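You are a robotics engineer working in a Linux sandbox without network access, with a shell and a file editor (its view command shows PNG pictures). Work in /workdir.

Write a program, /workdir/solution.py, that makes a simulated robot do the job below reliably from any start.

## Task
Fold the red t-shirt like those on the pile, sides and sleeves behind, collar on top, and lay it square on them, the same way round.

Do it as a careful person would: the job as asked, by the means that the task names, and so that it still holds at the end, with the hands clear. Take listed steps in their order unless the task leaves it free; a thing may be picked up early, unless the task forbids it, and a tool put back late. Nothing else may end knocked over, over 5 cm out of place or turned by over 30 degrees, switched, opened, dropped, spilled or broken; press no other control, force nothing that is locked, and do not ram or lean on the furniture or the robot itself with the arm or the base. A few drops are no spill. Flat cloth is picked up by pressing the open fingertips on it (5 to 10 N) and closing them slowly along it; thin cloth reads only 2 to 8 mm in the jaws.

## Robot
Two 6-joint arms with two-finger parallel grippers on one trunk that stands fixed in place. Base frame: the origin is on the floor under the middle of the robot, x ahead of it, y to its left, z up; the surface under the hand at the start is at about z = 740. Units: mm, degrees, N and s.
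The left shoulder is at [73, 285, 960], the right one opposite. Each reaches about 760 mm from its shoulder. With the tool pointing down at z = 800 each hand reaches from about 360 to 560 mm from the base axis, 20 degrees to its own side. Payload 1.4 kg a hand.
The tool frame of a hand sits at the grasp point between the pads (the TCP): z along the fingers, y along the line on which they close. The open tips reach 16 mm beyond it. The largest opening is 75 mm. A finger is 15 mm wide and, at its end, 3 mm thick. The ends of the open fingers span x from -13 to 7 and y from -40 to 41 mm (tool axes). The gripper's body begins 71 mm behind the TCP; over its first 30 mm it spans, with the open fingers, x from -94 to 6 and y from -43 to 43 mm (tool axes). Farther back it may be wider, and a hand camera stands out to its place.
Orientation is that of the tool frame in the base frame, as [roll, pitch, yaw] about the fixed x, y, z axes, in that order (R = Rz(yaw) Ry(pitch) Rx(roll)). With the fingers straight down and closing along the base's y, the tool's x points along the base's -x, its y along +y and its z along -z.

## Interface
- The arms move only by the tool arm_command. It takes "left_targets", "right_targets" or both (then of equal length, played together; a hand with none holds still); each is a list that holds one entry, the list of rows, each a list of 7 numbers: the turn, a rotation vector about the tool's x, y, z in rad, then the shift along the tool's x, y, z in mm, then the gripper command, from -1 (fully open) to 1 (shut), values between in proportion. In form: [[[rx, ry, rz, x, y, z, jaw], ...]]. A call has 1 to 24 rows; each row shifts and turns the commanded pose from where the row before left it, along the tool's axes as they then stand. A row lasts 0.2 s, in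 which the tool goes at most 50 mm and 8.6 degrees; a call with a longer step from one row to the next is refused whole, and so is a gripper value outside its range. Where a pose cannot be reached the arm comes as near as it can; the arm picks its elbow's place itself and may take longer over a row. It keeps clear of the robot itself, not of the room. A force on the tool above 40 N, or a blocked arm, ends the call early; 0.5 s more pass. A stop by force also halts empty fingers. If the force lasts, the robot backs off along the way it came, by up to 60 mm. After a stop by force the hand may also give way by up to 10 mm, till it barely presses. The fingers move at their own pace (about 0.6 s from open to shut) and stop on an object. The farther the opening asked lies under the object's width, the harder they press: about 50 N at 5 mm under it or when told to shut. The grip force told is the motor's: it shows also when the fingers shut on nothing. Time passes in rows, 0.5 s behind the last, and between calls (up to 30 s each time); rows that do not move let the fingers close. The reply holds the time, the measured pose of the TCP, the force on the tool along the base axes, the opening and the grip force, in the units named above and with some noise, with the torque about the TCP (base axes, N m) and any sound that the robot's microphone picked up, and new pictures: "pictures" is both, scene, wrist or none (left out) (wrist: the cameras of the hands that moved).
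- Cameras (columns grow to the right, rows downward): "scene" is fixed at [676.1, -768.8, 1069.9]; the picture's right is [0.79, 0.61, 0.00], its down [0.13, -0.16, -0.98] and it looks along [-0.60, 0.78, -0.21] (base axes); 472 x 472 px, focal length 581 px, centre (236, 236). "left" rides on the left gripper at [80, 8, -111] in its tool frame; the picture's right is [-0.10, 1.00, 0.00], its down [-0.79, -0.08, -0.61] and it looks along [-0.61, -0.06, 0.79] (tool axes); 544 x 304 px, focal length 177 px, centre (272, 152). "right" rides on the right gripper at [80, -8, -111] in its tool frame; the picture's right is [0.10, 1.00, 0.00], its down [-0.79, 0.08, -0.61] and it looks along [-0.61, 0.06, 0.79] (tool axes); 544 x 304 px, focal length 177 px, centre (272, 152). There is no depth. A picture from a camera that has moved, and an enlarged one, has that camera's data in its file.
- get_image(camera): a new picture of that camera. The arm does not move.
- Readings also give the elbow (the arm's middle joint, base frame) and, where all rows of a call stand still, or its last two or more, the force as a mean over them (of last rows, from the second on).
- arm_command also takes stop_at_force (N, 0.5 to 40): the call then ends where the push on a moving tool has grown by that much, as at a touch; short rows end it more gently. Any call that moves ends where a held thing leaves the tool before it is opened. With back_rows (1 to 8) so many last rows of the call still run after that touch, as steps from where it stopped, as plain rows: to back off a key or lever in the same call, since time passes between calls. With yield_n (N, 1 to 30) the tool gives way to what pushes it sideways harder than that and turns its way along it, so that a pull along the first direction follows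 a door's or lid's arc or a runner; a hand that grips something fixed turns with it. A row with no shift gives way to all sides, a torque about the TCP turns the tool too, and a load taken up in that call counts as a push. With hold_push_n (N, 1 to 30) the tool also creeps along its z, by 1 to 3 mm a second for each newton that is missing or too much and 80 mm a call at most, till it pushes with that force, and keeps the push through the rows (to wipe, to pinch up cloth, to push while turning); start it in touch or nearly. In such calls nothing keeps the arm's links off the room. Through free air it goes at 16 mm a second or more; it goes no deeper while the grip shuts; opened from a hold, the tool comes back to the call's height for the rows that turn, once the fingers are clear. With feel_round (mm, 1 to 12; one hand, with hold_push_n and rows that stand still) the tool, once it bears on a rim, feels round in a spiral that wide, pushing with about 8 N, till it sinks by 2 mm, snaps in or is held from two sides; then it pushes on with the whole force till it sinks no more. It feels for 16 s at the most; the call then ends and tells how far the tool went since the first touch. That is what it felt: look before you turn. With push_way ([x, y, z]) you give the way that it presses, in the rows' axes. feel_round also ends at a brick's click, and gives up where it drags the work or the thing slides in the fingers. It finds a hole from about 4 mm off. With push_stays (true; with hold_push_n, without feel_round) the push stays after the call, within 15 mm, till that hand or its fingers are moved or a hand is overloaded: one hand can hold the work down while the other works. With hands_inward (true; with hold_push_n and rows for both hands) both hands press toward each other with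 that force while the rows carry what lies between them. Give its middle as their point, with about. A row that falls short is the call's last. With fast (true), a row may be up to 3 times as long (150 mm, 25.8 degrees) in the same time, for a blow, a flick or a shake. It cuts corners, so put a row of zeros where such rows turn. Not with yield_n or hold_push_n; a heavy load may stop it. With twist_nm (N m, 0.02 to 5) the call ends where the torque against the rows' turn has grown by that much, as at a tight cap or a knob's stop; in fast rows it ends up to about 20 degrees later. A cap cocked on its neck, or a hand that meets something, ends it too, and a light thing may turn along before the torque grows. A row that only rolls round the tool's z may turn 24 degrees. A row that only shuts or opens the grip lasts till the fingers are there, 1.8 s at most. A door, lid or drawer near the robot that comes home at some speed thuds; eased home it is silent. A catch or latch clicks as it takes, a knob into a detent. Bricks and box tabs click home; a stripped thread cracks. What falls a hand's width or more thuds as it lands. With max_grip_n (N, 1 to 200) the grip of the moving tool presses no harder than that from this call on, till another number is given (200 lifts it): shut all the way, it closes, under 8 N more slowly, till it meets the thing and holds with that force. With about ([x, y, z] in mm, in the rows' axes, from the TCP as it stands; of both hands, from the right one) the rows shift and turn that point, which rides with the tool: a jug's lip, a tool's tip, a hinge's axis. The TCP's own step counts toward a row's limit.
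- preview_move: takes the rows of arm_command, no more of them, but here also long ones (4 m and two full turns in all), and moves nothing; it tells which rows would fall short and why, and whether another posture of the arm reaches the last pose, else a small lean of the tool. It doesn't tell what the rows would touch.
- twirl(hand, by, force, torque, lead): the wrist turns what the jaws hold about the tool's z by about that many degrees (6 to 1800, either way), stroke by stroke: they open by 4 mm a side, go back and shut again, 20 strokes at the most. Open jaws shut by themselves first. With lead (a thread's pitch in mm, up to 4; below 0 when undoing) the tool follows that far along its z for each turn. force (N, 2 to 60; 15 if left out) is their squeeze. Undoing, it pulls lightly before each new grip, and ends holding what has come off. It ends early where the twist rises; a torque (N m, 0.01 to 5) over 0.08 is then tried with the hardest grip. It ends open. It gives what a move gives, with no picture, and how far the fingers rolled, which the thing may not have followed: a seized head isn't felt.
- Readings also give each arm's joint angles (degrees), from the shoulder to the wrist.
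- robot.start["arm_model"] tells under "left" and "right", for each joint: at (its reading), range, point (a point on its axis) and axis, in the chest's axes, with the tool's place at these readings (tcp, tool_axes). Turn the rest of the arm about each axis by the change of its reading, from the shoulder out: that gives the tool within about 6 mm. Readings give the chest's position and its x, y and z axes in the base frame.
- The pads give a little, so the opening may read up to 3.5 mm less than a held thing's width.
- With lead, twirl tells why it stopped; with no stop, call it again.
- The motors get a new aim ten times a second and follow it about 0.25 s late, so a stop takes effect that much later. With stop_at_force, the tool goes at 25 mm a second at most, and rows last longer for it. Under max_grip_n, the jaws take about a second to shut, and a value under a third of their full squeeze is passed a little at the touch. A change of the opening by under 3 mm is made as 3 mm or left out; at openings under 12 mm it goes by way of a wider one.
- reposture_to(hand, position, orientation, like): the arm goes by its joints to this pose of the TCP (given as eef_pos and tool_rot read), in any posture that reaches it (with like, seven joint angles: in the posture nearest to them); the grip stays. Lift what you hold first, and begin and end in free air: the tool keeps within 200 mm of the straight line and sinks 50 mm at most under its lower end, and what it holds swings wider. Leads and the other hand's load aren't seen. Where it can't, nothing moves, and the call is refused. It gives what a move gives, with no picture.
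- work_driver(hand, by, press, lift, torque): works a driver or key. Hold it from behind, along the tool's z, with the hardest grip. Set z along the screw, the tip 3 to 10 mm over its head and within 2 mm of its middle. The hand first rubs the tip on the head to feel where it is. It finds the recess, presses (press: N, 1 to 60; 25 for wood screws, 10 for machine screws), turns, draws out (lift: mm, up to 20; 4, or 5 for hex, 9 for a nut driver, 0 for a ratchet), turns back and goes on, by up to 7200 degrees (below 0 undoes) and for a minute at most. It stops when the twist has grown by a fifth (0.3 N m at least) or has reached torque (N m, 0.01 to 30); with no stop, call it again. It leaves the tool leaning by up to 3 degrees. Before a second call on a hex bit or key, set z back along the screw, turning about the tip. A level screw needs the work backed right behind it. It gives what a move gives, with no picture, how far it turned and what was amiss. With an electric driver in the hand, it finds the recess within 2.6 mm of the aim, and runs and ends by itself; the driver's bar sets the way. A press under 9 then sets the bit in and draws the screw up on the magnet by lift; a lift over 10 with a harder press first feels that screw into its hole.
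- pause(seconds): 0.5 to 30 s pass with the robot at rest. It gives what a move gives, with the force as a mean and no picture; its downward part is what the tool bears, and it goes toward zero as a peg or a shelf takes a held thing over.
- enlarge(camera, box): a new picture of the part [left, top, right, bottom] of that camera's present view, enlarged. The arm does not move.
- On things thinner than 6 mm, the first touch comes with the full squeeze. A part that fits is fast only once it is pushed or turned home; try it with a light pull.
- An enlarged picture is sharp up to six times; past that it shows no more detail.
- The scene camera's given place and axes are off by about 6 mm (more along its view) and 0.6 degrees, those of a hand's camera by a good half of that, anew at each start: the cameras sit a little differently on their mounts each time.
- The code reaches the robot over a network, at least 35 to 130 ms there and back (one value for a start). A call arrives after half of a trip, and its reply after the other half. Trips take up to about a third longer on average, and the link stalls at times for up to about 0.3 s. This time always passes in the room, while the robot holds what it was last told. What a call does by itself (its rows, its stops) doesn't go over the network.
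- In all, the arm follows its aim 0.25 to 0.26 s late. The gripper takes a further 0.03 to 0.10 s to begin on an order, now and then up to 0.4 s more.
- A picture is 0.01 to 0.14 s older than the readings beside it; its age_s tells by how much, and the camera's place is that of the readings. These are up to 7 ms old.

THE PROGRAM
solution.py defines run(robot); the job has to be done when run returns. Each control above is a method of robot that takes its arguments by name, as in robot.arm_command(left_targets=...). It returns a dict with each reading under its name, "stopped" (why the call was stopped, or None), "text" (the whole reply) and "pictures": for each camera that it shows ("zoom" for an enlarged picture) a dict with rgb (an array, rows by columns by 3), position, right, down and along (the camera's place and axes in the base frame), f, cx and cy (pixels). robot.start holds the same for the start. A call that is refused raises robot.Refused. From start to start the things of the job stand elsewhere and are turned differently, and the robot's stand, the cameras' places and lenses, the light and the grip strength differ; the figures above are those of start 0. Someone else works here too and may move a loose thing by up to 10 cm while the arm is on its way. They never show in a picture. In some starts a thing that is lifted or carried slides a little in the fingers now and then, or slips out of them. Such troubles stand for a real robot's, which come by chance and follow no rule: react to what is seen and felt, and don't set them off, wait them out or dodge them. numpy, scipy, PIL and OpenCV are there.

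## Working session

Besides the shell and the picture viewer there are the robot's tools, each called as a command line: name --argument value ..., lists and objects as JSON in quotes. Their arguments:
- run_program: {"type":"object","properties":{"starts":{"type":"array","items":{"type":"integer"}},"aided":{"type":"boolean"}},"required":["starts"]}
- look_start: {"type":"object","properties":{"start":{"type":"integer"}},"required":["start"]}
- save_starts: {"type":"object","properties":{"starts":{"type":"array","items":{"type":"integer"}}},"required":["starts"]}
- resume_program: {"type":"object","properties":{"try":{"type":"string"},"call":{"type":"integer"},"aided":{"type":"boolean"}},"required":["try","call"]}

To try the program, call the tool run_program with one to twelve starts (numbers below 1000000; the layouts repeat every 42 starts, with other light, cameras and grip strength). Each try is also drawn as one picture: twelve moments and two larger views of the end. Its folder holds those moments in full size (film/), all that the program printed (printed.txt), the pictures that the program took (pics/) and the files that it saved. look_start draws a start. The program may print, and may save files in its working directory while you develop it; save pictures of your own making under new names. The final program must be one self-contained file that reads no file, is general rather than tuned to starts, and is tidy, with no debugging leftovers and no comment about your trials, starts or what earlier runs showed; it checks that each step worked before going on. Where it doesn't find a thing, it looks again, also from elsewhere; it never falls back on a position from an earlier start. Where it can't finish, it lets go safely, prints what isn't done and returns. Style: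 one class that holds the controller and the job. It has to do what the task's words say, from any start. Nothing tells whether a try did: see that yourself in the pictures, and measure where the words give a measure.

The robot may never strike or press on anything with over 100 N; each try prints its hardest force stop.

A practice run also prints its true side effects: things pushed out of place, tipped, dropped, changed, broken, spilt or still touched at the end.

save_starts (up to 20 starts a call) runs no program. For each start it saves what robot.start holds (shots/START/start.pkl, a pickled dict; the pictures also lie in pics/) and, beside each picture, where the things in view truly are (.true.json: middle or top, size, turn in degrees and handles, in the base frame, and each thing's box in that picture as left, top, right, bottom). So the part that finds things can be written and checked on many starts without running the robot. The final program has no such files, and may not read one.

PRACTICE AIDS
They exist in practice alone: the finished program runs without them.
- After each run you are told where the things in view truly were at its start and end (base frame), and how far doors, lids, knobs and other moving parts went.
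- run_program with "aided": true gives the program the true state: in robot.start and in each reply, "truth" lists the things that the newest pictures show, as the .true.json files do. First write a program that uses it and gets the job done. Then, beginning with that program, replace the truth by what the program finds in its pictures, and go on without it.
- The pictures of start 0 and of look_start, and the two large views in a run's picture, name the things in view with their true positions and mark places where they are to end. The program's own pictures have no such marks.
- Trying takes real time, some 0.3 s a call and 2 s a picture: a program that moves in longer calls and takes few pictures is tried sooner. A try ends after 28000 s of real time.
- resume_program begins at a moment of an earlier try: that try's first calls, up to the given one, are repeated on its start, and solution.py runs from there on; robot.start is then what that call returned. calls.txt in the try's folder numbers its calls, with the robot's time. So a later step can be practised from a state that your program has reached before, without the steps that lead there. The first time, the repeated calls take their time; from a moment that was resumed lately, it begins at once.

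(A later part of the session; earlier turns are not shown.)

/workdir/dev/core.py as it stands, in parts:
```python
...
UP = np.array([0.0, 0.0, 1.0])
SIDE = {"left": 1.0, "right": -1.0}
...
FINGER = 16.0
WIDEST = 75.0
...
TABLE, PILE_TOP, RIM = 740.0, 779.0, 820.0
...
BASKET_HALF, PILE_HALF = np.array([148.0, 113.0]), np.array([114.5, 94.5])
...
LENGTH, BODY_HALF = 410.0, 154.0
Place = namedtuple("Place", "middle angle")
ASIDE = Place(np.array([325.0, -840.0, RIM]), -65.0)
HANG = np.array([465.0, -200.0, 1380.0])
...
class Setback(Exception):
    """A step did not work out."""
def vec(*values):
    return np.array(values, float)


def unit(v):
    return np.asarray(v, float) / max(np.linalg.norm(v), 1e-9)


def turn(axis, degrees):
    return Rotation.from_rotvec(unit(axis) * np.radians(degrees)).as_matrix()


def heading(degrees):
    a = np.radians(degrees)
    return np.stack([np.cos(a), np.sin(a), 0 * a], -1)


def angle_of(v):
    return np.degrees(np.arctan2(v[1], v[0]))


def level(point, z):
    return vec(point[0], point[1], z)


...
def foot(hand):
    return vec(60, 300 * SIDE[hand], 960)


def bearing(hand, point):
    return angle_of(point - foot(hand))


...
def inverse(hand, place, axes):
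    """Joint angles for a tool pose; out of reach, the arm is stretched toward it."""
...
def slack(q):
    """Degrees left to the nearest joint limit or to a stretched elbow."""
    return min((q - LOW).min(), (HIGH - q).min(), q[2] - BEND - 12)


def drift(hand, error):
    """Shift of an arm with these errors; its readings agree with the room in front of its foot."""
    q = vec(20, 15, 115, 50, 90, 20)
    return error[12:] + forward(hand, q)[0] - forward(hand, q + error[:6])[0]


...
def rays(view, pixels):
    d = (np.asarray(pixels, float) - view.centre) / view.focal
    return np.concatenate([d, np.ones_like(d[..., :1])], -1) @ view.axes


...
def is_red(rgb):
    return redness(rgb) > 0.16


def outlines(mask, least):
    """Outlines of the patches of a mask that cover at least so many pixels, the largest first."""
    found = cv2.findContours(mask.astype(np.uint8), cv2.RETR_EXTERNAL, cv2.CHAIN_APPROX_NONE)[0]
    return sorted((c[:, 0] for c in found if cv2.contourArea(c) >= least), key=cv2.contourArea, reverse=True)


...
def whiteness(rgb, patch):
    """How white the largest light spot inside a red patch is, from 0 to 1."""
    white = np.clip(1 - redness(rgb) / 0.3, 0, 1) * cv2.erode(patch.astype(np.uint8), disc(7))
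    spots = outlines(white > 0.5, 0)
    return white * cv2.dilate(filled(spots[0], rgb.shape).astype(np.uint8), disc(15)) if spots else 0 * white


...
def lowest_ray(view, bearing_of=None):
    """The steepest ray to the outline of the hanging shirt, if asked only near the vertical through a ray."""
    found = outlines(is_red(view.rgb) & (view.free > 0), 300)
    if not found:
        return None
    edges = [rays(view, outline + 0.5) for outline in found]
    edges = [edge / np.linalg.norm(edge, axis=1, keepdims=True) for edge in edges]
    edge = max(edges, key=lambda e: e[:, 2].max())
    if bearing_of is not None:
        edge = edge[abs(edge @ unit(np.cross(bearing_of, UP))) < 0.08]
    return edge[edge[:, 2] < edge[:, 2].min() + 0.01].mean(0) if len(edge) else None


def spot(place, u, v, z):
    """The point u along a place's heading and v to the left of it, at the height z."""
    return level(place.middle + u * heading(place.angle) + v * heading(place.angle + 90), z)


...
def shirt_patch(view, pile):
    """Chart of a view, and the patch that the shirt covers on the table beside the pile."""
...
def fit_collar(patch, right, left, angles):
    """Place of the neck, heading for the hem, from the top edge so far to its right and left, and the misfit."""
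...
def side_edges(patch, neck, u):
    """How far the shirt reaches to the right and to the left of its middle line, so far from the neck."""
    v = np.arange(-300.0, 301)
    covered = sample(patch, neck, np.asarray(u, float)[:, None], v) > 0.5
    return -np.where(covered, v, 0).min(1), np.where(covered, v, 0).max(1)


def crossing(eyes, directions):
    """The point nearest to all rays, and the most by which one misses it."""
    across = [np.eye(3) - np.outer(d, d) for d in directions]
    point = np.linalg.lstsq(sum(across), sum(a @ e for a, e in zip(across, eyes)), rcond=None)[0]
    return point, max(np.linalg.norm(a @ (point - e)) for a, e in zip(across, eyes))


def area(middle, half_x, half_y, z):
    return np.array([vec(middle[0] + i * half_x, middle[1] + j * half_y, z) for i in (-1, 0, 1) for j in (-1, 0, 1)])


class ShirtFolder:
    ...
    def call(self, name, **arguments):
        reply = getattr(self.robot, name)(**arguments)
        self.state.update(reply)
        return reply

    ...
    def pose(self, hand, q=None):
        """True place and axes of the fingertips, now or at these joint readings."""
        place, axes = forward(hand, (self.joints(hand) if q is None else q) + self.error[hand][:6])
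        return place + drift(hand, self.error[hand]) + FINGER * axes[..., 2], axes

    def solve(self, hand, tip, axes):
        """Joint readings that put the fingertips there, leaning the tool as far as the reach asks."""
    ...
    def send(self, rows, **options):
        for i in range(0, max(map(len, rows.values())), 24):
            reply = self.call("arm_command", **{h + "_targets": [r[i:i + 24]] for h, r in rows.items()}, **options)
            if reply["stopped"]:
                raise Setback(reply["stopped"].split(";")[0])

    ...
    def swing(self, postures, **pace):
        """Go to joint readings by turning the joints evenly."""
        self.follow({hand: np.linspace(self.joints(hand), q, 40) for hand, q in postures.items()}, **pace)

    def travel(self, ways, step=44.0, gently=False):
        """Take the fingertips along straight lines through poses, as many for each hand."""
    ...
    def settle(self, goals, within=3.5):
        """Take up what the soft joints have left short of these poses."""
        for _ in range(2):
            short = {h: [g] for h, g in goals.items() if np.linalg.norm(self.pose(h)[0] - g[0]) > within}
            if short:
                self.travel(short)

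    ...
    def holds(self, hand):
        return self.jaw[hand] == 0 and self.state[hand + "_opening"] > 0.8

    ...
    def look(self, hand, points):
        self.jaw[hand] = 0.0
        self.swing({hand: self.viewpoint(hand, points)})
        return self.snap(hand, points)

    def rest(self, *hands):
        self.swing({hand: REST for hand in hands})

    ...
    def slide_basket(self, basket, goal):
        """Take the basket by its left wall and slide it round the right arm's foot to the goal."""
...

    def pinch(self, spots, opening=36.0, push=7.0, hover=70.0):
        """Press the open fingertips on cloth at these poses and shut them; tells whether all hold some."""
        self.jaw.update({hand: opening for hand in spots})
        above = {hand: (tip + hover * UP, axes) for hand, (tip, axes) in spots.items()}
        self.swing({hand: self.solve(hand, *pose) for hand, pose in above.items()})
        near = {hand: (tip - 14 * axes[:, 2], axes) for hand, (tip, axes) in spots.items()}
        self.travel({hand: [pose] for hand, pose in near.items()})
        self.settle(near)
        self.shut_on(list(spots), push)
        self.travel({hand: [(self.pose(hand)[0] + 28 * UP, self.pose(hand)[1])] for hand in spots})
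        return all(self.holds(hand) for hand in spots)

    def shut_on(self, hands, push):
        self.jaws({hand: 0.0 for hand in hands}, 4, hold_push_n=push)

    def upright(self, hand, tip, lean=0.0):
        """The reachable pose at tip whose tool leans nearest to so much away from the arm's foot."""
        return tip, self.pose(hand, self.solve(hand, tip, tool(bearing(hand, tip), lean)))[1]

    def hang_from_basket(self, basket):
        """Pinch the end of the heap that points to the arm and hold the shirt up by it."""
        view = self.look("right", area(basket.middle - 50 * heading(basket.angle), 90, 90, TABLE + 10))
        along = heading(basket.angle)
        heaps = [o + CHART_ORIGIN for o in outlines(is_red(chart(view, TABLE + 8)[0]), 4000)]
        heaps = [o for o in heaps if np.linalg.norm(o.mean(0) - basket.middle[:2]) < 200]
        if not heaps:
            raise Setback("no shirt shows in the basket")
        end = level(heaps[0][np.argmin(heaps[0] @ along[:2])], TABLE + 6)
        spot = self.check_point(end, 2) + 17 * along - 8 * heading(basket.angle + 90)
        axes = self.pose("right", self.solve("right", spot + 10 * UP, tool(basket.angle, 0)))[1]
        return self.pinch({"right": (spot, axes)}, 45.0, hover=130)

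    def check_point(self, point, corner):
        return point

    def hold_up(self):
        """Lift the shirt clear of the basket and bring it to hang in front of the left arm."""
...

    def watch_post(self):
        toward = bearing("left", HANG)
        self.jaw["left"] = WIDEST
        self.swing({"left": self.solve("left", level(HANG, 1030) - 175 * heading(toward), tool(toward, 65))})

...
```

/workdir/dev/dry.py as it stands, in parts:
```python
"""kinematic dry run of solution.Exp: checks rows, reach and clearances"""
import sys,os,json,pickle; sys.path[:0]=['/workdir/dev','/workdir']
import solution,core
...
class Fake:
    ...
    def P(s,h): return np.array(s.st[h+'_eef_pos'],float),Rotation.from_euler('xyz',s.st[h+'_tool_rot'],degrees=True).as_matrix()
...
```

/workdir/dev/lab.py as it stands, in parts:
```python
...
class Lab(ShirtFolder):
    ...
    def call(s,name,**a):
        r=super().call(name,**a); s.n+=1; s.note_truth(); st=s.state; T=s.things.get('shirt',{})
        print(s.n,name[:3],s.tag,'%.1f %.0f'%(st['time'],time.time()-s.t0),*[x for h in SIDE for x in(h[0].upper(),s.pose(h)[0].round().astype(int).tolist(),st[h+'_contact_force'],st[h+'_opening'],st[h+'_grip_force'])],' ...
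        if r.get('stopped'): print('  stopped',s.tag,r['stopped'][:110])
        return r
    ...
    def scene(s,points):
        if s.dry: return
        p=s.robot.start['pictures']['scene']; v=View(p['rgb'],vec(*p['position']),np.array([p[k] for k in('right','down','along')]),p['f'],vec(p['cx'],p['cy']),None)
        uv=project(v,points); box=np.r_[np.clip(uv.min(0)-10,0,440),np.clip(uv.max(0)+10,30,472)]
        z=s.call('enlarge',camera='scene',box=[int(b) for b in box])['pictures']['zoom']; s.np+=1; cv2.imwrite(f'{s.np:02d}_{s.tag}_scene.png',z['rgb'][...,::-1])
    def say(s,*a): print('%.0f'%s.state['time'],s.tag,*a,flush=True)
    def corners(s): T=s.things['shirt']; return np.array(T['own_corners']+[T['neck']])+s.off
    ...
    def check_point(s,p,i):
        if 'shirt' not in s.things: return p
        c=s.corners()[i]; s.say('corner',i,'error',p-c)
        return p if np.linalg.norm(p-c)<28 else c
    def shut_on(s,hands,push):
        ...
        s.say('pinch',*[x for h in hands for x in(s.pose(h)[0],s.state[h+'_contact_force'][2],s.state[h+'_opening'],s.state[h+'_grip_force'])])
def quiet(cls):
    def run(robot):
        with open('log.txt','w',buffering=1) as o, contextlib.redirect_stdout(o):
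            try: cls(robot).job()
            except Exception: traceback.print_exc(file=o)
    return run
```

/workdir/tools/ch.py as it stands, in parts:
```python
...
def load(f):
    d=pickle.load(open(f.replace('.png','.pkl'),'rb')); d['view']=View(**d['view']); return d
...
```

```bash
cd /workdir; python3 - <<'E'
s=open('dev/core.py').read()
a=s.index('    def pinch('); b=s.index('    def hang_from_basket(')
s=s[:a]+'''    def upright(self, hand, tip, lean=0.0, roll=0.0):
        """The reachable pose at tip whose tool leans nearest to so much away from the arm's foot."""
        return tip, self.pose(hand, self.solve(hand, tip, tool(bearing(hand, tip), lean) @ turn(UP, roll)))[1]

    def squarely(self, hand, tip, yaw, lean=0):
        """The pose at tip with level fingertips that close across yaw, leaning no more than the reach asks."""
        for axes in (tool(yaw, more) for more in range(lean, 46)):
            pressed = tip - drift(hand, self.error[hand]) - 25 * UP - (FINGER - 12) * axes[:, 2]
            if slack(inverse(hand, pressed, axes) - self.error[hand][:6]) >= 5:
                return tip, axes
        raise Setback(f"the {hand} hand cannot pinch at {tip.round()}")

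    def pinch(self, spots, opening=46.0, push=7.0, hover=60.0):
        """Press the open fingertips on cloth at these poses and shut them; tells whether all hold some."""
        self.jaw.update({hand: opening for hand in spots})
        self.swing({hand: self.solve(hand, tip + hover * UP, axes) for hand, (tip, axes) in spots.items()})
        near = {hand: (tip + 12 * UP, axes) for hand, (tip, axes) in spots.items()}
        self.travel({hand: [pose] for hand, pose in near.items()})
        self.settle(near)
        for hand in spots:
            self.shut_on(hand, push)
        self.travel({hand: [(self.pose(hand)[0] + 28 * UP, self.pose(hand)[1])] for hand in spots})
        return all(self.holds(hand) for hand in spots)

    def shut_on(self, hand, push):
        jaws = np.r_[np.full(6, self.jaw[hand]), np.linspace(self.jaw[hand], 0, 7)[1:], 0]
        self.send({hand: [[0.0] * 6 + [1 - 2 * float(o) / WIDEST] for o in jaws]},
                  hold_push_n=push, push_way=(-self.pose(hand)[1][2]).tolist())
        self.jaw[hand] = 0.0

    def let_go(self, shifts, opening=32.0):
        """Open the jaws and draw them up and away from the cloth."""
        self.jaws({hand: opening for hand in shifts})
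        poses = {hand: self.pose(hand) for hand in shifts}
        self.travel({hand: [(tip + shifts[hand] + 10 * UP, axes), (tip + 1.3 * shifts[hand] + 70 * UP, axes)]
                     for hand, (tip, axes) in poses.items()}, 25)

    # ---- From the basket to the table ----

'''+s[b:]
a=s.index('    def watch_post(')
s=s[:a]+'''    def watch_post(self, height=1053.0, lean=55.0):
        toward = bearing("left", HANG)
        self.jaw["left"] = 56.0
        self.swing({"left": self.solve("left", level(HANG, height) - 175 * heading(toward), tool(toward, lean))})

    def sight_low_tip(self, bearing_of=None):
        """The left camera's place and its ray to the low tip of the hanging shirt, once that is at rest."""
        last = np.zeros(3)
        for _ in range(7):
            view = self.snap("left")
            ray = lowest_ray(view, bearing_of)
            if ray is None:
                raise Setback("no shirt hangs from the right hand")
            if np.linalg.norm(ray - last) < 0.015:
                break
            last = ray
            self.call("pause", seconds=0.5)
        return view.eye, unit(ray)

    def catch_low_tip(self):
        """Take the low tip of the hanging shirt with the left hand; tells whether it holds it."""
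        self.watch_post()
        above = self.sight_low_tip()
        self.watch_post(1020.0, 85.0)
        tip = crossing(*zip(above, self.sight_low_tip(above[1])))[0]
        tip = self.check_point(tip, 0)
        axes = tool(bearing("left", tip), 90)
        self.travel({"left": [(tip + ahead * axes[:, 2] + up * UP, axes) for ahead, up in ((-95, -10), (-30, -20))]})
        self.travel({"left": [(tip + 22 * axes[:, 2] + 17 * UP, axes)]})
        self.jaws({"left": 0.0})
        return self.holds("left")

    def place_for_shirt(self, pile):
        """Where the neck is to lie, so that the shirt is clear of the pile and within the left arm's reach."""
        side = np.r_[[(92, 238), (185, 198)], np.linspace((169, 162), (LENGTH, BODY_HALF), 9)]
        choices = []
        for angle in range(16, 34, 2):
            for y in range(-300, -520, -4):
                neck = Place(vec(285, y, TABLE), angle)
                off = np.array([spot(neck, u, v, 0) - pile.middle for u, v in side]) @ turn(UP, pile.angle)
                if (abs(off[:, :2]) - PILE_HALF).max(1).min() > 18:
                    far = [np.linalg.norm((spot(neck, u, v, 0) - foot("left"))[:2]) for u, v in ((367, 136), (25, 72))]
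                    choices.append((3 * max(far[0] - 690, 0) + far[1] + 2 * angle, neck))
                    break
        return min(choices, key=lambda choice: choice[0])[1]

    def spread(self, neck):
        """Stretch the shirt between the hands and draw it out on the table, away from the robot."""
        span = np.linalg.norm(self.pose("left")[0] - self.pose("right")[0]) + 8
        angle = neck.angle - 38
        end = spot(neck, 367, 136, 0) - span / 2 * heading(angle + 90)
        run = (end[0] - 208) / heading(angle)[0]

        def carry(stations, **pace):
            self.travel({hand: [self.upright(hand, level(middle, TABLE + z) + SIDE[hand] * span / 2 * heading(a + 90),
                                             lean, 70 * (hand == "left")) for middle, a, z, lean in stations]
                         for hand in SIDE}, **pace)

        def station(share, z, lean):
            return end - (1 - share) * run * heading(angle), angle, z, lean

        carry([(vec(420, -290, 0), 0, 460, 75)])
        carry([station(0, 325, 30)], gently=True)
        self.note("ready")
        carry([station(0.07, 265, 30), station(0.55, 135, 20), station(0.88, 48, 5), station(1, 18, 0)], step=36)
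        if not all(map(self.holds, SIDE)):
            raise Setback("the shirt slipped from the fingers")

    def note(self, what):
        pass

    def turn_over(self, hand, goal, axes, rise):
        """Take the pinched cloth along an arch, so high, to the goal."""
        tip, first = self.pose(hand)
        spin = Rotation.from_matrix(first.T @ axes).as_rotvec()
        self.travel({hand: [(tip + (goal - tip) * (1 - np.cos(np.pi * t)) / 2 + rise * np.sin(np.pi * t) * UP,
                             first @ Rotation.from_rotvec(t * spin).as_matrix()) for t in np.linspace(0, 1, 7)[1:]]}, 33)
'''
open('dev/core.py','w').write(s)
s=open('dev/lab.py').read()
a=s.index('    def shut_on('); b=s.index('def quiet')
s=s[:a]+'''    def shut_on(s,h,push):
        p0=s.pose(h)[0]; was=s.jaw[h]; t=s.state['time']
        if getattr(s,'press',False) and s.tag!='heap':
            s.travel({h:[(s.pose(h)[0]-32*UP,s.pose(h)[1])]},16); s.say('pressed',s.pose(h)[0]-p0,s.state[h+'_contact_force'])
            s.send({h:[[0,0,0,0,0,.06,1-2*float(o)/WIDEST] for o in np.r_[np.linspace(was,0,11)[1:],0]]}); s.jaw[h]=0.
        else:
            try: super().shut_on(h,push)
            except s.robot.Refused as e:
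                s.say('refused',e); s.send({h:[[0.]*6+[1-2*float(o)/WIDEST] for o in np.r_[np.full(6,was),np.linspace(was,0,7)[1:],0]]},hold_push_n=push); s.jaw[h]=0.
        s.say('pinch',h[0],p0,s.pose(h)[0]-p0,'lean %.0f r %.0f t %.1f'%(np.degrees(np.arccos(-s.pose(h)[1][2,2])),np.linalg.norm((p0-foot(h))[:2]),s.state['time']-t),s.state[h+'_contact_force'][2],s.state[h+'_opening'],s.state[h+'_grip_force'])
    def note(s,what): s.say(what,s.pose('left')[0],s.pose('right')[0],s.corners().round().astype(int).tolist())
'''+s[b:]
s=s.replace("return p if np.linalg.norm(p-c)<28 else c","return p if np.linalg.norm(p-c)<(28 if i==2 else 22) else c")
open('dev/lab.py','w').write(s)
E
cat > solution.py <<'E'
import sys; sys.path.insert(0,'/workdir/dev')
from lab import *
class Exp(Lab):
    def top(s,tag,N,r,l,half=215):
        s.tag=tag; v=s.look('right',np.array([spot(N,u,w*half,TABLE) for u in(-20,200,420) for w in(-1,0,1)])); T=s.things['shirt']
        if s.dry: return N,None
        rgb,patch=shirt_patch(v,s.pile); M,m=fit_collar(patch,r,l,N.angle+np.arange(-30,31,3)); C=s.corners()
        s.say('open',T['lies_open'],'neck',M.middle,'%.1f misfit %.2f'%(M.angle,m),'err',M.middle-C[4],'print',int((whiteness(rgb,patch)>.5).sum()),((C-M.middle)@turn(UP,M.angle)).round().astype(int).tolist())
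        s.say('edges',*side_edges(patch,M,[30,80,130,180,240,300,360,395]))
        s.good=np.linalg.norm((M.middle-C[4])[:2])<22
        return M,patch
    def try_pinch(s,make,op=46.):
        for i in range(2):
            if s.pinch(make(i),op if i==0 else 56.,7. if i==0 else 10.): return True
            s.let_go({h:np.zeros(3) for h in make(0)},40.)
        return False
    def side(s): s.snap('left',area((430,s.N.middle[1]+50),215,215,TABLE))
    def job(s):
        k=s.no%12; s.press=k//4==2; T=k%3; HW=78 if T==2 else 84; hems=k%4!=3; s.good=True
        mark=s.calibrate(); s.align(mark)
        s.tag='pile'; s.pile=pile=s.find_pile(mark+vec(50,0,0)); P=s.things['pile']; s.say(pile,pile.middle-P['centre']-s.off,pile.angle-P['yaw']-90); s.rest('left')
        s.tag='basket'; home=s.find_basket(Place(vec(420,-310,RIM),0)); B0=s.things['basket']
        s.slide_basket(home,ASIDE)
        s.tag='aside'; basket=s.find_basket(ASIDE)
        s.tag='heap'; s.watch_post()
        for i in range(2):
            if s.hang_from_basket(basket): break
            s.let_go({'right':vec(0,0,40)})
        s.hold_up(); s.tag='hang'
        for i in range(3):
            ok=s.catch_low_tip(); s.say('caught',s.state['left_opening'],(s.corners()[0]-s.pose('left')[0])@s.pose('left')[1],'span',np.linalg.norm(s.pose('left')[0]-s.pose('right')[0]))
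            if ok: break
        else: return
        s.tag='lay'; s.N=N=s.place_for_shirt(pile); s.say('aim',N); s.spread(N); s.note('laid')
        s.let_go({'right':12*heading(N.angle-70)},44.)
        N,patch=s.top('first',N,132,238)
        if not s.good: return
        s.N=N; ua=N.angle; s.tag='unfold'; c=level(s.corners()[1],TABLE+8); e=unit(level(spot(N,175,-162,0)-c,0)); n=np.cross(UP,e)
        if not s.try_pinch(lambda i:{'right':s.squarely('right',c+52*e+(15+10*i)*n,angle_of(n))}): return
        flat=spot(N,358,-140,TABLE+16); s.turn_over('right',flat,s.upright('right',flat,0,bearing('right',flat)-(ua-80))[1],95); s.note('out'); s.snap('right'); s.snap('left')
        if hems:
            goal=spot(N,338,-(2*HW-136+22),TABLE+14); s.turn_over('right',goal,s.upright('right',goal,0,bearing('right',goal)-(ua-65))[1],32)
            s.let_go({'right':12*heading(ua+90)},40.)
        else: s.let_go({'right':12*heading(ua-90)},40.)
        s.jaws({'left':40.}); tip,ax=s.pose('left'); s.travel({'left':[(tip-35*ax[:,2]+8*UP,ax),(tip-60*ax[:,2]+70*UP,ax)]},25)
        s.jaw['left']=0; s.swing({'left':s.solve('left',vec(400,0,1000),tool(-70,20))})
        N,patch=s.top('flat',N,132,238)
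        if not s.good: return
        s.N=N; ua=N.angle
        for sg in (-1,1):
            s.tag='sleeve'+'23'[sg>0]
            if k%2: g=(125,183); yaw=ua; entry=160
            else: g=(128,198 if sg>0 else 192); yaw=ua+(76 if sg>0 else -76); entry=g[1]-9
            if not s.try_pinch(lambda i:{'right':s.squarely('right',spot(N,g[0],sg*(g[1]-10*i),TABLE+4),yaw)}): return
            goal=spot(N,g[0],sg*(2*HW-entry+6),TABLE+(16 if sg<0 else 22)); s.turn_over('right',goal,s.pose('right')[1],.75*(entry-HW)); s.say('placed',s.pose('right')[0]-goal); s.side()
            s.let_go({'right':-sg*14*heading(ua+90)},36.)
        N2,patch=s.top('sleeves',N,65,65,130)
        if hems:
            s.tag='hem0'; edge=side_edges(patch,N,[315])[1][0] if patch is not None else 130; v=min(2*edge-155+14,edge-14); s.say('edge',edge,v)
            for u in (320,300,280,260):
                try: s.squarely('right',spot(N,u,v,TABLE+7),ua+76); break
                except Setback: pass
            if s.try_pinch(lambda i:{'right':s.squarely('right',spot(N,u,v+5*i,TABLE+7),ua+76)}):
                goal=spot(N,u,2*HW-134+6,TABLE+14); s.turn_over('right',goal,s.pose('right')[1],.35*abs(v-2*HW+128)); s.let_go({'right':-14*heading(ua+90)},40.)
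            N2,patch=s.top('strip',N,65,65,130)
        if not s.good: return
        s.scene(area(spot(N,200,0,0),215,150,TABLE)); N=Place(N2.middle,ua); w={h:HW for h in SIDE}
        if patch is not None: r,l=side_edges(patch,N,[35,45,55]); w={'right':np.median(r),'left':np.median(l)}
        s.tag='lift'; s.say('T',T,w)
        def grips(i):
            if T==2: return {h:(spot(N,32,SIDE[h]*(w[h]-14),TABLE+4+12),turn(heading(ua),-SIDE[h]*25)@tool(ua,0)) for h in SIDE}
            v={h:SIDE[h]*(w[h]-13 if T==0 else 58) for h in SIDE}
            return {'left':s.squarely('left',spot(N,26+8*i,v['left'],TABLE+8),ua-92,25),'right':s.squarely('right',spot(N,26+8*i,v['right'],TABLE+8),ua-75)if 0 else (spot(N,26+8*i,v['right'],TABLE+8),tool(ua-75,-(16 if T==0 else 26)))}
        if not s.try_pinch(grips,50. if T!=1 else 56.): return
        tips={h:s.pose(h)[0] for h in SIDE}; span=np.linalg.norm(tips['left']-tips['right'])+2; mid=(tips['left']+tips['right'])/2; inset=(mid-N.middle)@heading(ua); hang=LENGTH-inset-(20 if T<2 else 0); A=pile.angle
        s.say('span',span,'inset',inset)
        def carry(stations,**pace):
            ways={h:[] for h in SIDE}
            for m,a in stations:
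                for h in SIDE:
                    p=m+SIDE[h]*span/2*heading(a+90); b=bearing(h,p)
                    yaw=a if T==2 else max(a-90,b-100)
                    ways[h].append((p,s.pose(h,s.solve(h,p,turn(heading(a),-SIDE[h]*(25 if T else 16))@tool(yaw,0)))[1]))
            s.travel(ways,**pace)
        at=lambda a,z:(pile.middle+a*heading(A)+z*UP,A)
        end=114-13-inset-(10 if T<2 else 0); topl=end+108; low=hang-topl-26
        carry([(mid+45*heading(ua)+130*UP,ua),(mid+60*heading(ua)+(hang+60)*UP,ua-5)],step=36); s.scene(area(mid,120,150,950)+np.array([[0,0,230*(i%2*2-1)] for i in range(9)]))
        carry([at(-108+low+8,hang+40)],gently=True); s.tag='over'; s.call('pause',seconds=1); s.snap('left'); s.snap('right'); s.scene(area(pile.middle,120,130,990)+np.array([[0,0,230*(i%2*2-1)] for i in range(9)])); s.note('hangs')
        carry([at(-108+low,hang-4),at(-108,hang-4-low)],step=30); s.tag='low'; s.snap('left'); s.snap('right'); s.scene(area(pile.middle,140,130,890)+np.array([[0,0,130*(i%2*2-1)] for i in range(9)])); s.note('low')
        carry([at(-108+topl*.5,(hang-low+30)/2+8),at(end,30)],step=30); s.note('set'); s.scene(area(pile.middle,150,150,800))
        s.let_go({h:24*heading(A) for h in SIDE},32.); s.tag='end'; s.rest('right'); s.look('left',area(pile.middle,160,150,790)); s.scene(area(pile.middle,150,150,790)); s.say(s.things['shirt'],s.things['pile']); s.rest('left')
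        s.tag='back'; s.slide_basket(s.find_basket(ASIDE),home); b=s.find_basket(home); s.say(b.middle-home.middle,b.angle-home.angle,s.things['basket']['centre'],B0['centre']); s.rest('right')
run=quiet(Exp)
E
cat > /tmp/f.py <<'E'
import sys; sys.path.insert(0,'/workdir/dev')
from dry import *
class D(solution.Exp):
    def snap(s,h,points=None):
        T=s.things['shirt']
        if s.tag=='first':
            N=s.N; T['own_corners']=[list(spot(N,u,v,745)) for u,v in((410,152),(145,96),(92,-238),(92,238))]; T['neck']=list(N.middle)
        return None
    def fit_errors(s,x): return np.array(s.things['pile']['centre'])-[52,0,0]
    def align(s,m): pass
    def calibrate(s):
        s.jaw={h:0. for h in SIDE}; s.rest(*SIDE); return s.fit_errors(0)
    def find_pile(s,n): s.look('left',area(n,150,150,780)); P=s.things['pile']; return Place(level(P['centre'],PILE_TOP),P['yaw']+90)
    def find_basket(s,n):
        s.look('right',area(n.middle,150,130,790)); B=s.things['basket']; return ASIDE if n is ASIDE else Place(level(B['centre'],RIM),(B['yaw']+90)%180-90)
    def hang_from_basket(s,b):
        s.look("right", area(b.middle - 50 * heading(b.angle), 90, 90, TABLE + 10))
        p=level(b.middle-72*heading(b.angle)-61*heading(b.angle+90),746); return s.pinch({'right':(p,s.pose("right", s.solve("right", p + 10 * UP, tool(b.angle, 0)))[1])},45,hover=130)
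    def sight_low_tip(s,b=None):
        p,R=s.pose('left'); e=p+R@vec(80,0,-127); s.things['shirt']['own_corners'][0]=[410,-170,950]; return e,unit(vec(410,-170,950)-e)
import traceback
for n in map(int,sys.argv[1:]):
    os.makedirs(f'/tmp/fk/start{n}',exist_ok=True); os.chdir(f'/tmp/fk/start{n}'); f=Fake(n); j=f.job=D(f); print('=====',n,j.things['pile']['centre'],j.things['pile']['yaw']+90)
    try: j.job()
    except Exception: print('Error',j.tag,traceback.format_exc()[-150:].replace('\n',' '))
    print('===== t',round(f.st['time']))
E
sed -i 's/if kw.get(.hold_push_n.): p=p+12\*R\[:,2\]/if kw.get("hold_push_n"): p=p-12*UP/' dev/dry.py
python3 -W ignore /tmp/f.py $(seq 96 107) | grep -E "=====|FAKE|Error|aim" | cut -c1-200
```

```text
===== 96 [340.0, 11.0, 771.0] -1.0
61 lay aim Place(middle=array([ 285., -356.,  740.]), angle=16)
===== t 203
===== 97 [369.0, -3.0, 771.0] 1.0
58 lay aim Place(middle=array([ 285., -372.,  740.]), angle=18)
===== t 199
===== 98 [362.0, -44.0, 771.0] -6.0
58 lay aim Place(middle=array([ 285., -416.,  740.]), angle=22)
FAKE flat {'hands': -13}
===== t 197
===== 99 [360.0, -29.0, 771.0] -6.0
59 lay aim Place(middle=array([ 285., -396.,  740.]), angle=20)
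===== t 187
===== 100 [359.0, -51.0, 771.0] 5.0
55 lay aim Place(middle=array([ 285., -428.,  740.]), angle=24)
Error lift  571, in squarely     raise Setback(f"the {hand} hand cannot pinch at {tip.round()}") core.Setback: the left hand cannot pinch at [ 285. -364.  748.] 
===== t 136
===== 101 [368.0, -21.0, 771.0] 4.0
57 lay aim Place(middle=array([ 285., -396.,  740.]), angle=20)
===== t 196
===== 102 [346.0, 3.0, 771.0] 2.0
55 lay aim Place(middle=array([ 285., -368.,  740.]), angle=18)
===== t 196
===== 103 [359.0, 11.0, 771.0] 1.0
59 lay aim Place(middle=array([ 285., -360.,  740.]), angle=16)
===== t 187
===== 104 [338.0, 2.0, 771.0] 0.0
54 lay aim Place(middle=array([ 285., -368.,  740.]), angle=18)
FAKE unfold {'right table': -6}
FAKE unfold {'right table': -7}
FAKE sleeve2 {'right table': -10}
FAKE sleeve2 {'right table': -11}
FAKE sleeve3 {'right table': -10}
FAKE sleeve3 {'right table': -11}
FAKE hem0 {'right table': -7}
FAKE hem0 {'right table': -8}
FAKE lift {'left table': 0}
FAKE lift {'right table': 0}
===== t 206
===== 105 [364.0, -70.0, 771.0] 6.0
54 lay aim Place(middle=array([ 285., -452.,  740.]), angle=26)
FAKE unfold {'right table': -6}
FAKE unfold {'right table': -7}
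FAKE sleeve2 {'right table': -10}
FAKE sleeve2 {'right table': -11}
FAKE sleeve3 {'right table': -10}
FAKE sleeve3 {'right table': -11}
FAKE hem0 {'right table': -7}
FAKE hem0 {'right table': -8}
Error lift  571, in squarely     raise Setback(f"the {hand} hand cannot pinch at {tip.round()}") core.Setback: the left hand cannot pinch at [ 277. -377.  748.] 
===== t 138
===== 106 [343.0, -64.0, 771.0] 5.0
55 lay aim Place(middle=array([ 285., -440.,  740.]), angle=24)
FAKE first {'right body': -1}
FAKE unfold {'right table': -6}
FAKE unfold {'right table': -7}
FAKE flat {'right body': -1}
FAKE sleeve2 {'right table': -10}
FAKE sleeve2 {'right table': -11}
FAKE sleeve3 {'right table': -10}
FAKE sleeve3 {'right table': -11}
FAKE hem0 {'right table': -7}
FAKE hem0 {'right table': -8}
Error lift  571, in squarely     raise Setback(f"the {hand} hand cannot pinch at {tip.round()}") core.Setback: the left hand cannot pinch at [ 285. -376.  748.] 
===== t 139
===== 107 [347.0, -8.0, 771.0] -2.0
54 lay aim Place(middle=array([ 285., -376.,  740.]), angle=18)
FAKE unfold {'right table': -6}
FAKE unfold {'right table': -7}
FAKE sleeve2 {'right table': -10}
FAKE sleeve2 {'right table': -11}
FAKE sleeve3 {'right table': -10}
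FAKE sleeve3 {'right table': -11}
FAKE lift {'left table': -1}
FAKE lift {'right table': 0}
===== t 184
```

```bash
cd /workdir; python3 - <<'E'
s=open('solution.py').read()
s=s.replace("vec(400,0,1000),tool(-70,20)","vec(380,70,1000),tool(-70,25)")
s=s.replace("s.tag='pile'; s.pile=pile=s.find_pile(mark+vec(50,0,0));","s.tag='pile'; s.pile=pile=s.find_pile(mark+vec(50,0,0)); s.slide={};")
s=s.replace("        s.tag='lift'; s.say('T',T,w)\n","""        try: s.squarely('left',spot(N,34,58,TABLE+8),ua-92,25)
        except Setback: T=2
        lean={h:25 if k<6 else 45 for h in SIDE}; sidepose=lambda h:(spot(N,32,SIDE[h]*(w[h]+8-25*np.cos(np.radians(lean[h]))),TABLE+25*np.sin(np.radians(lean[h]))+2),turn(heading(ua),-SIDE[h]*lean[h])@tool(ua,0))
        while T==2 and lean['left']<62:
            p,R=sidepose('left')
            if slack(inverse('left',p-drift('left',s.error['left'])-22*heading(ua+90)-20*UP-FINGER*R[:,2],R)-s.error['left'][:6])>3: break
            lean['left']+=2
        if T==2: s.slide={h:-SIDE[h]*np.clip(lean[h]-25,0,22)*heading(ua+90) for h in SIDE}
        s.tag='lift'; s.say('T',T,w,lean)
""")
s=s.replace("return {h:(spot(N,32,SIDE[h]*(w[h]-14),TABLE+4+12),turn(heading(ua),-SIDE[h]*25)@tool(ua,0)) for h in SIDE}","return {h:sidepose(h) for h in SIDE}")
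s=s.replace("s.squarely('left',spot(N,26+8*i,v['left'],TABLE+8),ua-92,25),'right':s.squarely('right',spot(N,26+8*i,v['right'],TABLE+8),ua-75)if 0 else (","s.squarely('left',spot(N,26+8*i,max(v['left'],58),TABLE+8),ua-92,25),'right':(")
s=s.replace("        s.say('span',span,'inset',inset)\n","        if T==2: span=max(span,w['left']+w['right']-30)\n        s.say('span',span,'inset',inset)\n")
open('solution.py','w').write(s)
s=open('dev/lab.py').read()
s=s.replace("        if getattr(s,'press',False) and s.tag!='heap':\n","""        slide=getattr(s,'slide',{}).get(h,np.zeros(3))
        if np.linalg.norm(slide)>3:
            p,R=s.pose(h); s.travel({h:[(p-24*UP,R),(p-24*UP+slide,R)]},10); s.say('slid',s.pose(h)[0]-p0,s.state[h+'_contact_force'])
            d=s.pose(h)[1].T@(-UP*was/2*abs(R[2,1])/11)
            s.send({h:[[0,0,0,*map(float,d),1-2*float(o)/WIDEST] for o in np.r_[np.linspace(was,0,11)[1:],0]]}); s.jaw[h]=0.
        elif getattr(s,'press',False) and s.tag!='heap':
""")
open('dev/lab.py','w').write(s)
E
python3 -W ignore /tmp/f.py $(seq 96 107) | grep -E "=====|FAKE|Error|lift T" | grep -v "table'" | cut -c1-200
```

```text
===== 96 [340.0, 11.0, 771.0] -1.0
142 lift T 0 {'left': 84, 'right': 84} {'left': 25, 'right': 25}
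===== t 203
===== 97 [369.0, -3.0, 771.0] 1.0
138 lift T 1 {'left': 84, 'right': 84} {'left': 25, 'right': 25}
===== t 199
===== 98 [362.0, -44.0, 771.0] -6.0
140 lift T 2 {'left': 78, 'right': 78} {'left': 43, 'right': 25}
===== t 198
===== 99 [360.0, -29.0, 771.0] -6.0
126 lift T 2 {'left': 84, 'right': 84} {'left': 37, 'right': 25}
===== t 184
===== 100 [359.0, -51.0, 771.0] 5.0
136 lift T 2 {'left': 84, 'right': 84} {'left': 43, 'right': 25}
===== t 195
===== 101 [368.0, -21.0, 771.0] 4.0
140 lift T 2 {'left': 78, 'right': 78} {'left': 39, 'right': 25}
===== t 198
===== 102 [346.0, 3.0, 771.0] 2.0
136 lift T 0 {'left': 84, 'right': 84} {'left': 45, 'right': 45}
===== t 196
===== 103 [359.0, 11.0, 771.0] 1.0
126 lift T 1 {'left': 84, 'right': 84} {'left': 45, 'right': 45}
===== t 187
===== 104 [338.0, 2.0, 771.0] 0.0
148 lift T 2 {'left': 78, 'right': 78} {'left': 45, 'right': 45}
===== t 208
===== 105 [364.0, -70.0, 771.0] 6.0
138 lift T 2 {'left': 84, 'right': 84} {'left': 51, 'right': 45}
===== t 197
===== 106 [343.0, -64.0, 771.0] 5.0
FAKE first {'right body': -1}
FAKE flat {'right body': -1}
139 lift T 2 {'left': 84, 'right': 84} {'left': 47, 'right': 45}
===== t 199
===== 107 [347.0, -8.0, 771.0] -2.0
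123 lift T 2 {'left': 78, 'right': 78} {'left': 45, 'right': 45}
===== t 185
```

```bash
cd /workdir; sed -i 's/T=k%3; HW/T={96:0,97:1,102:0,103:1,104:1,107:0}.get(s.no,2); HW/' solution.py; python3 -W ignore /tmp/f.py 104 107 | grep -E "=====|FAKE|Error|lift T" | grep -v "table'" | cut -c1-200; python3 - <<'E'
import sys; sys.path[:0]=['/workdir/dev','/workdir/tools']
from ch import *
import glob
for r in sorted(glob.glob('runs/013_start*')):
    d=load(sorted(glob.glob(r+'/*_hang.png'))[0]); v=d['view']; ray=unit(lowest_ray(v)); c=np.array(d['things']['shirt']['own_corners'][0])+d['off']-v.eye
    print(r[-2:],(ray*(c@ray)-c).round(),end=' ')
E
```

```text
===== 104 [338.0, 2.0, 771.0] 0.0
148 lift T 1 {'left': 84, 'right': 84} {'left': 45, 'right': 45}
===== t 208
===== 107 [347.0, -8.0, 771.0] -2.0
122 lift T 0 {'left': 84, 'right': 84} {'left': 45, 'right': 45}
===== t 183
84 [-0. -3.  9.] 85 [-3. -4. 11.] 86 [ 1. -2. 10.] 87 [ 2. -1. 10.] 88 [-1. -3.  8.] 89 [ 0. -2. 10.] 90 [69. 83. 20.] 91 [-3. -5. 12.] 92 [-1. -2.  9.] 93 [ 0. -1.  7.] 94 [ 0. -2.  7.] 95 [ 0. -2.  9.] 
```

```bash
cd /workdir; python3 - <<'E'
import sys; sys.path[:0]=['/workdir/dev','/workdir/tools']
from ch import *
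import glob
d=load(sorted(glob.glob('runs/013_start90/*_hang.png'))[0]); v=d['view']; im=v.rgb[...,::-1].copy()
for o in outlines(is_red(v.rgb)&(v.free>0),300): cv2.drawContours(im,[o],0,(0,255,0),1)
print(d['things']['shirt']['own_corners']); cv2.imwrite('view/m.jpg',im)
E
```

```text
[[405.0, -194.0, 937.0], [507.0, -217.0, 1094.0], [465.0, -220.0, 1363.0], [505.0, -152.0, 948.0]]
```

View /workdir/view/m.jpg

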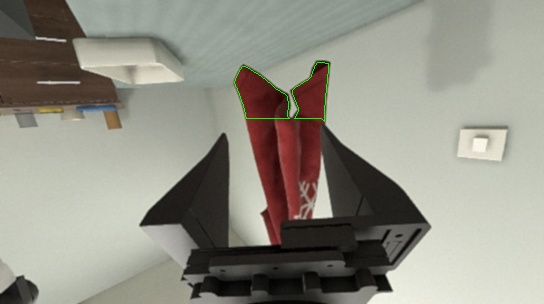

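```bash
cd /workdir; python3 - <<'E'
s=open('dev/core.py').read()
a=s.index('    found = outlines(is_red(view.rgb) & (view.free > 0), 300)'); b=s.index('    if bearing_of is not None:\n        edge')
s=s[:a]+'''    edges = (rays(view, outline + 0.5) for outline in outlines(is_red(view.rgb), 1000))
    edges = (edge / np.linalg.norm(edge, axis=1, keepdims=True) for edge in edges)
    edge = next((edge for edge in edges if edge[:, 2].max() > 0), None)
    if edge is None:
        return None
'''+s[b:]
s=s.replace("(tip + 22 * axes[:, 2] + 17 * UP, axes)","(tip + 22 * axes[:, 2] + 13 * UP, axes)")
open('dev/core.py','w').write(s)
import sys; sys.path[:0]=['/workdir/dev','/workdir/tools']
from ch import *
import glob
for r in sorted(glob.glob('runs/013_start*')):
    d=load(sorted(glob.glob(r+'/*_hang.png'))[0]); v=d['view']; ray=unit(lowest_ray(v)); c=np.array(d['things']['shirt']['own_corners'][0])+d['off']-v.eye
    print(r[-2:],(ray*(c@ray)-c).round(),end=' ')
E
```

```text
84 [-0. -3.  9.] 85 [-3. -4. 11.] 86 [ 1. -2. 10.] 87 [ 2. -1. 10.] 88 [-1. -3.  8.] 89 [ 0. -2. 10.] 90 [ 1. -2. 10.] 91 [-3. -5. 12.] 92 [-1. -2.  9.] 93 [ 0. -1.  7.] 94 [ 0. -2.  7.] 95 [ 0. -2.  9.] 
```

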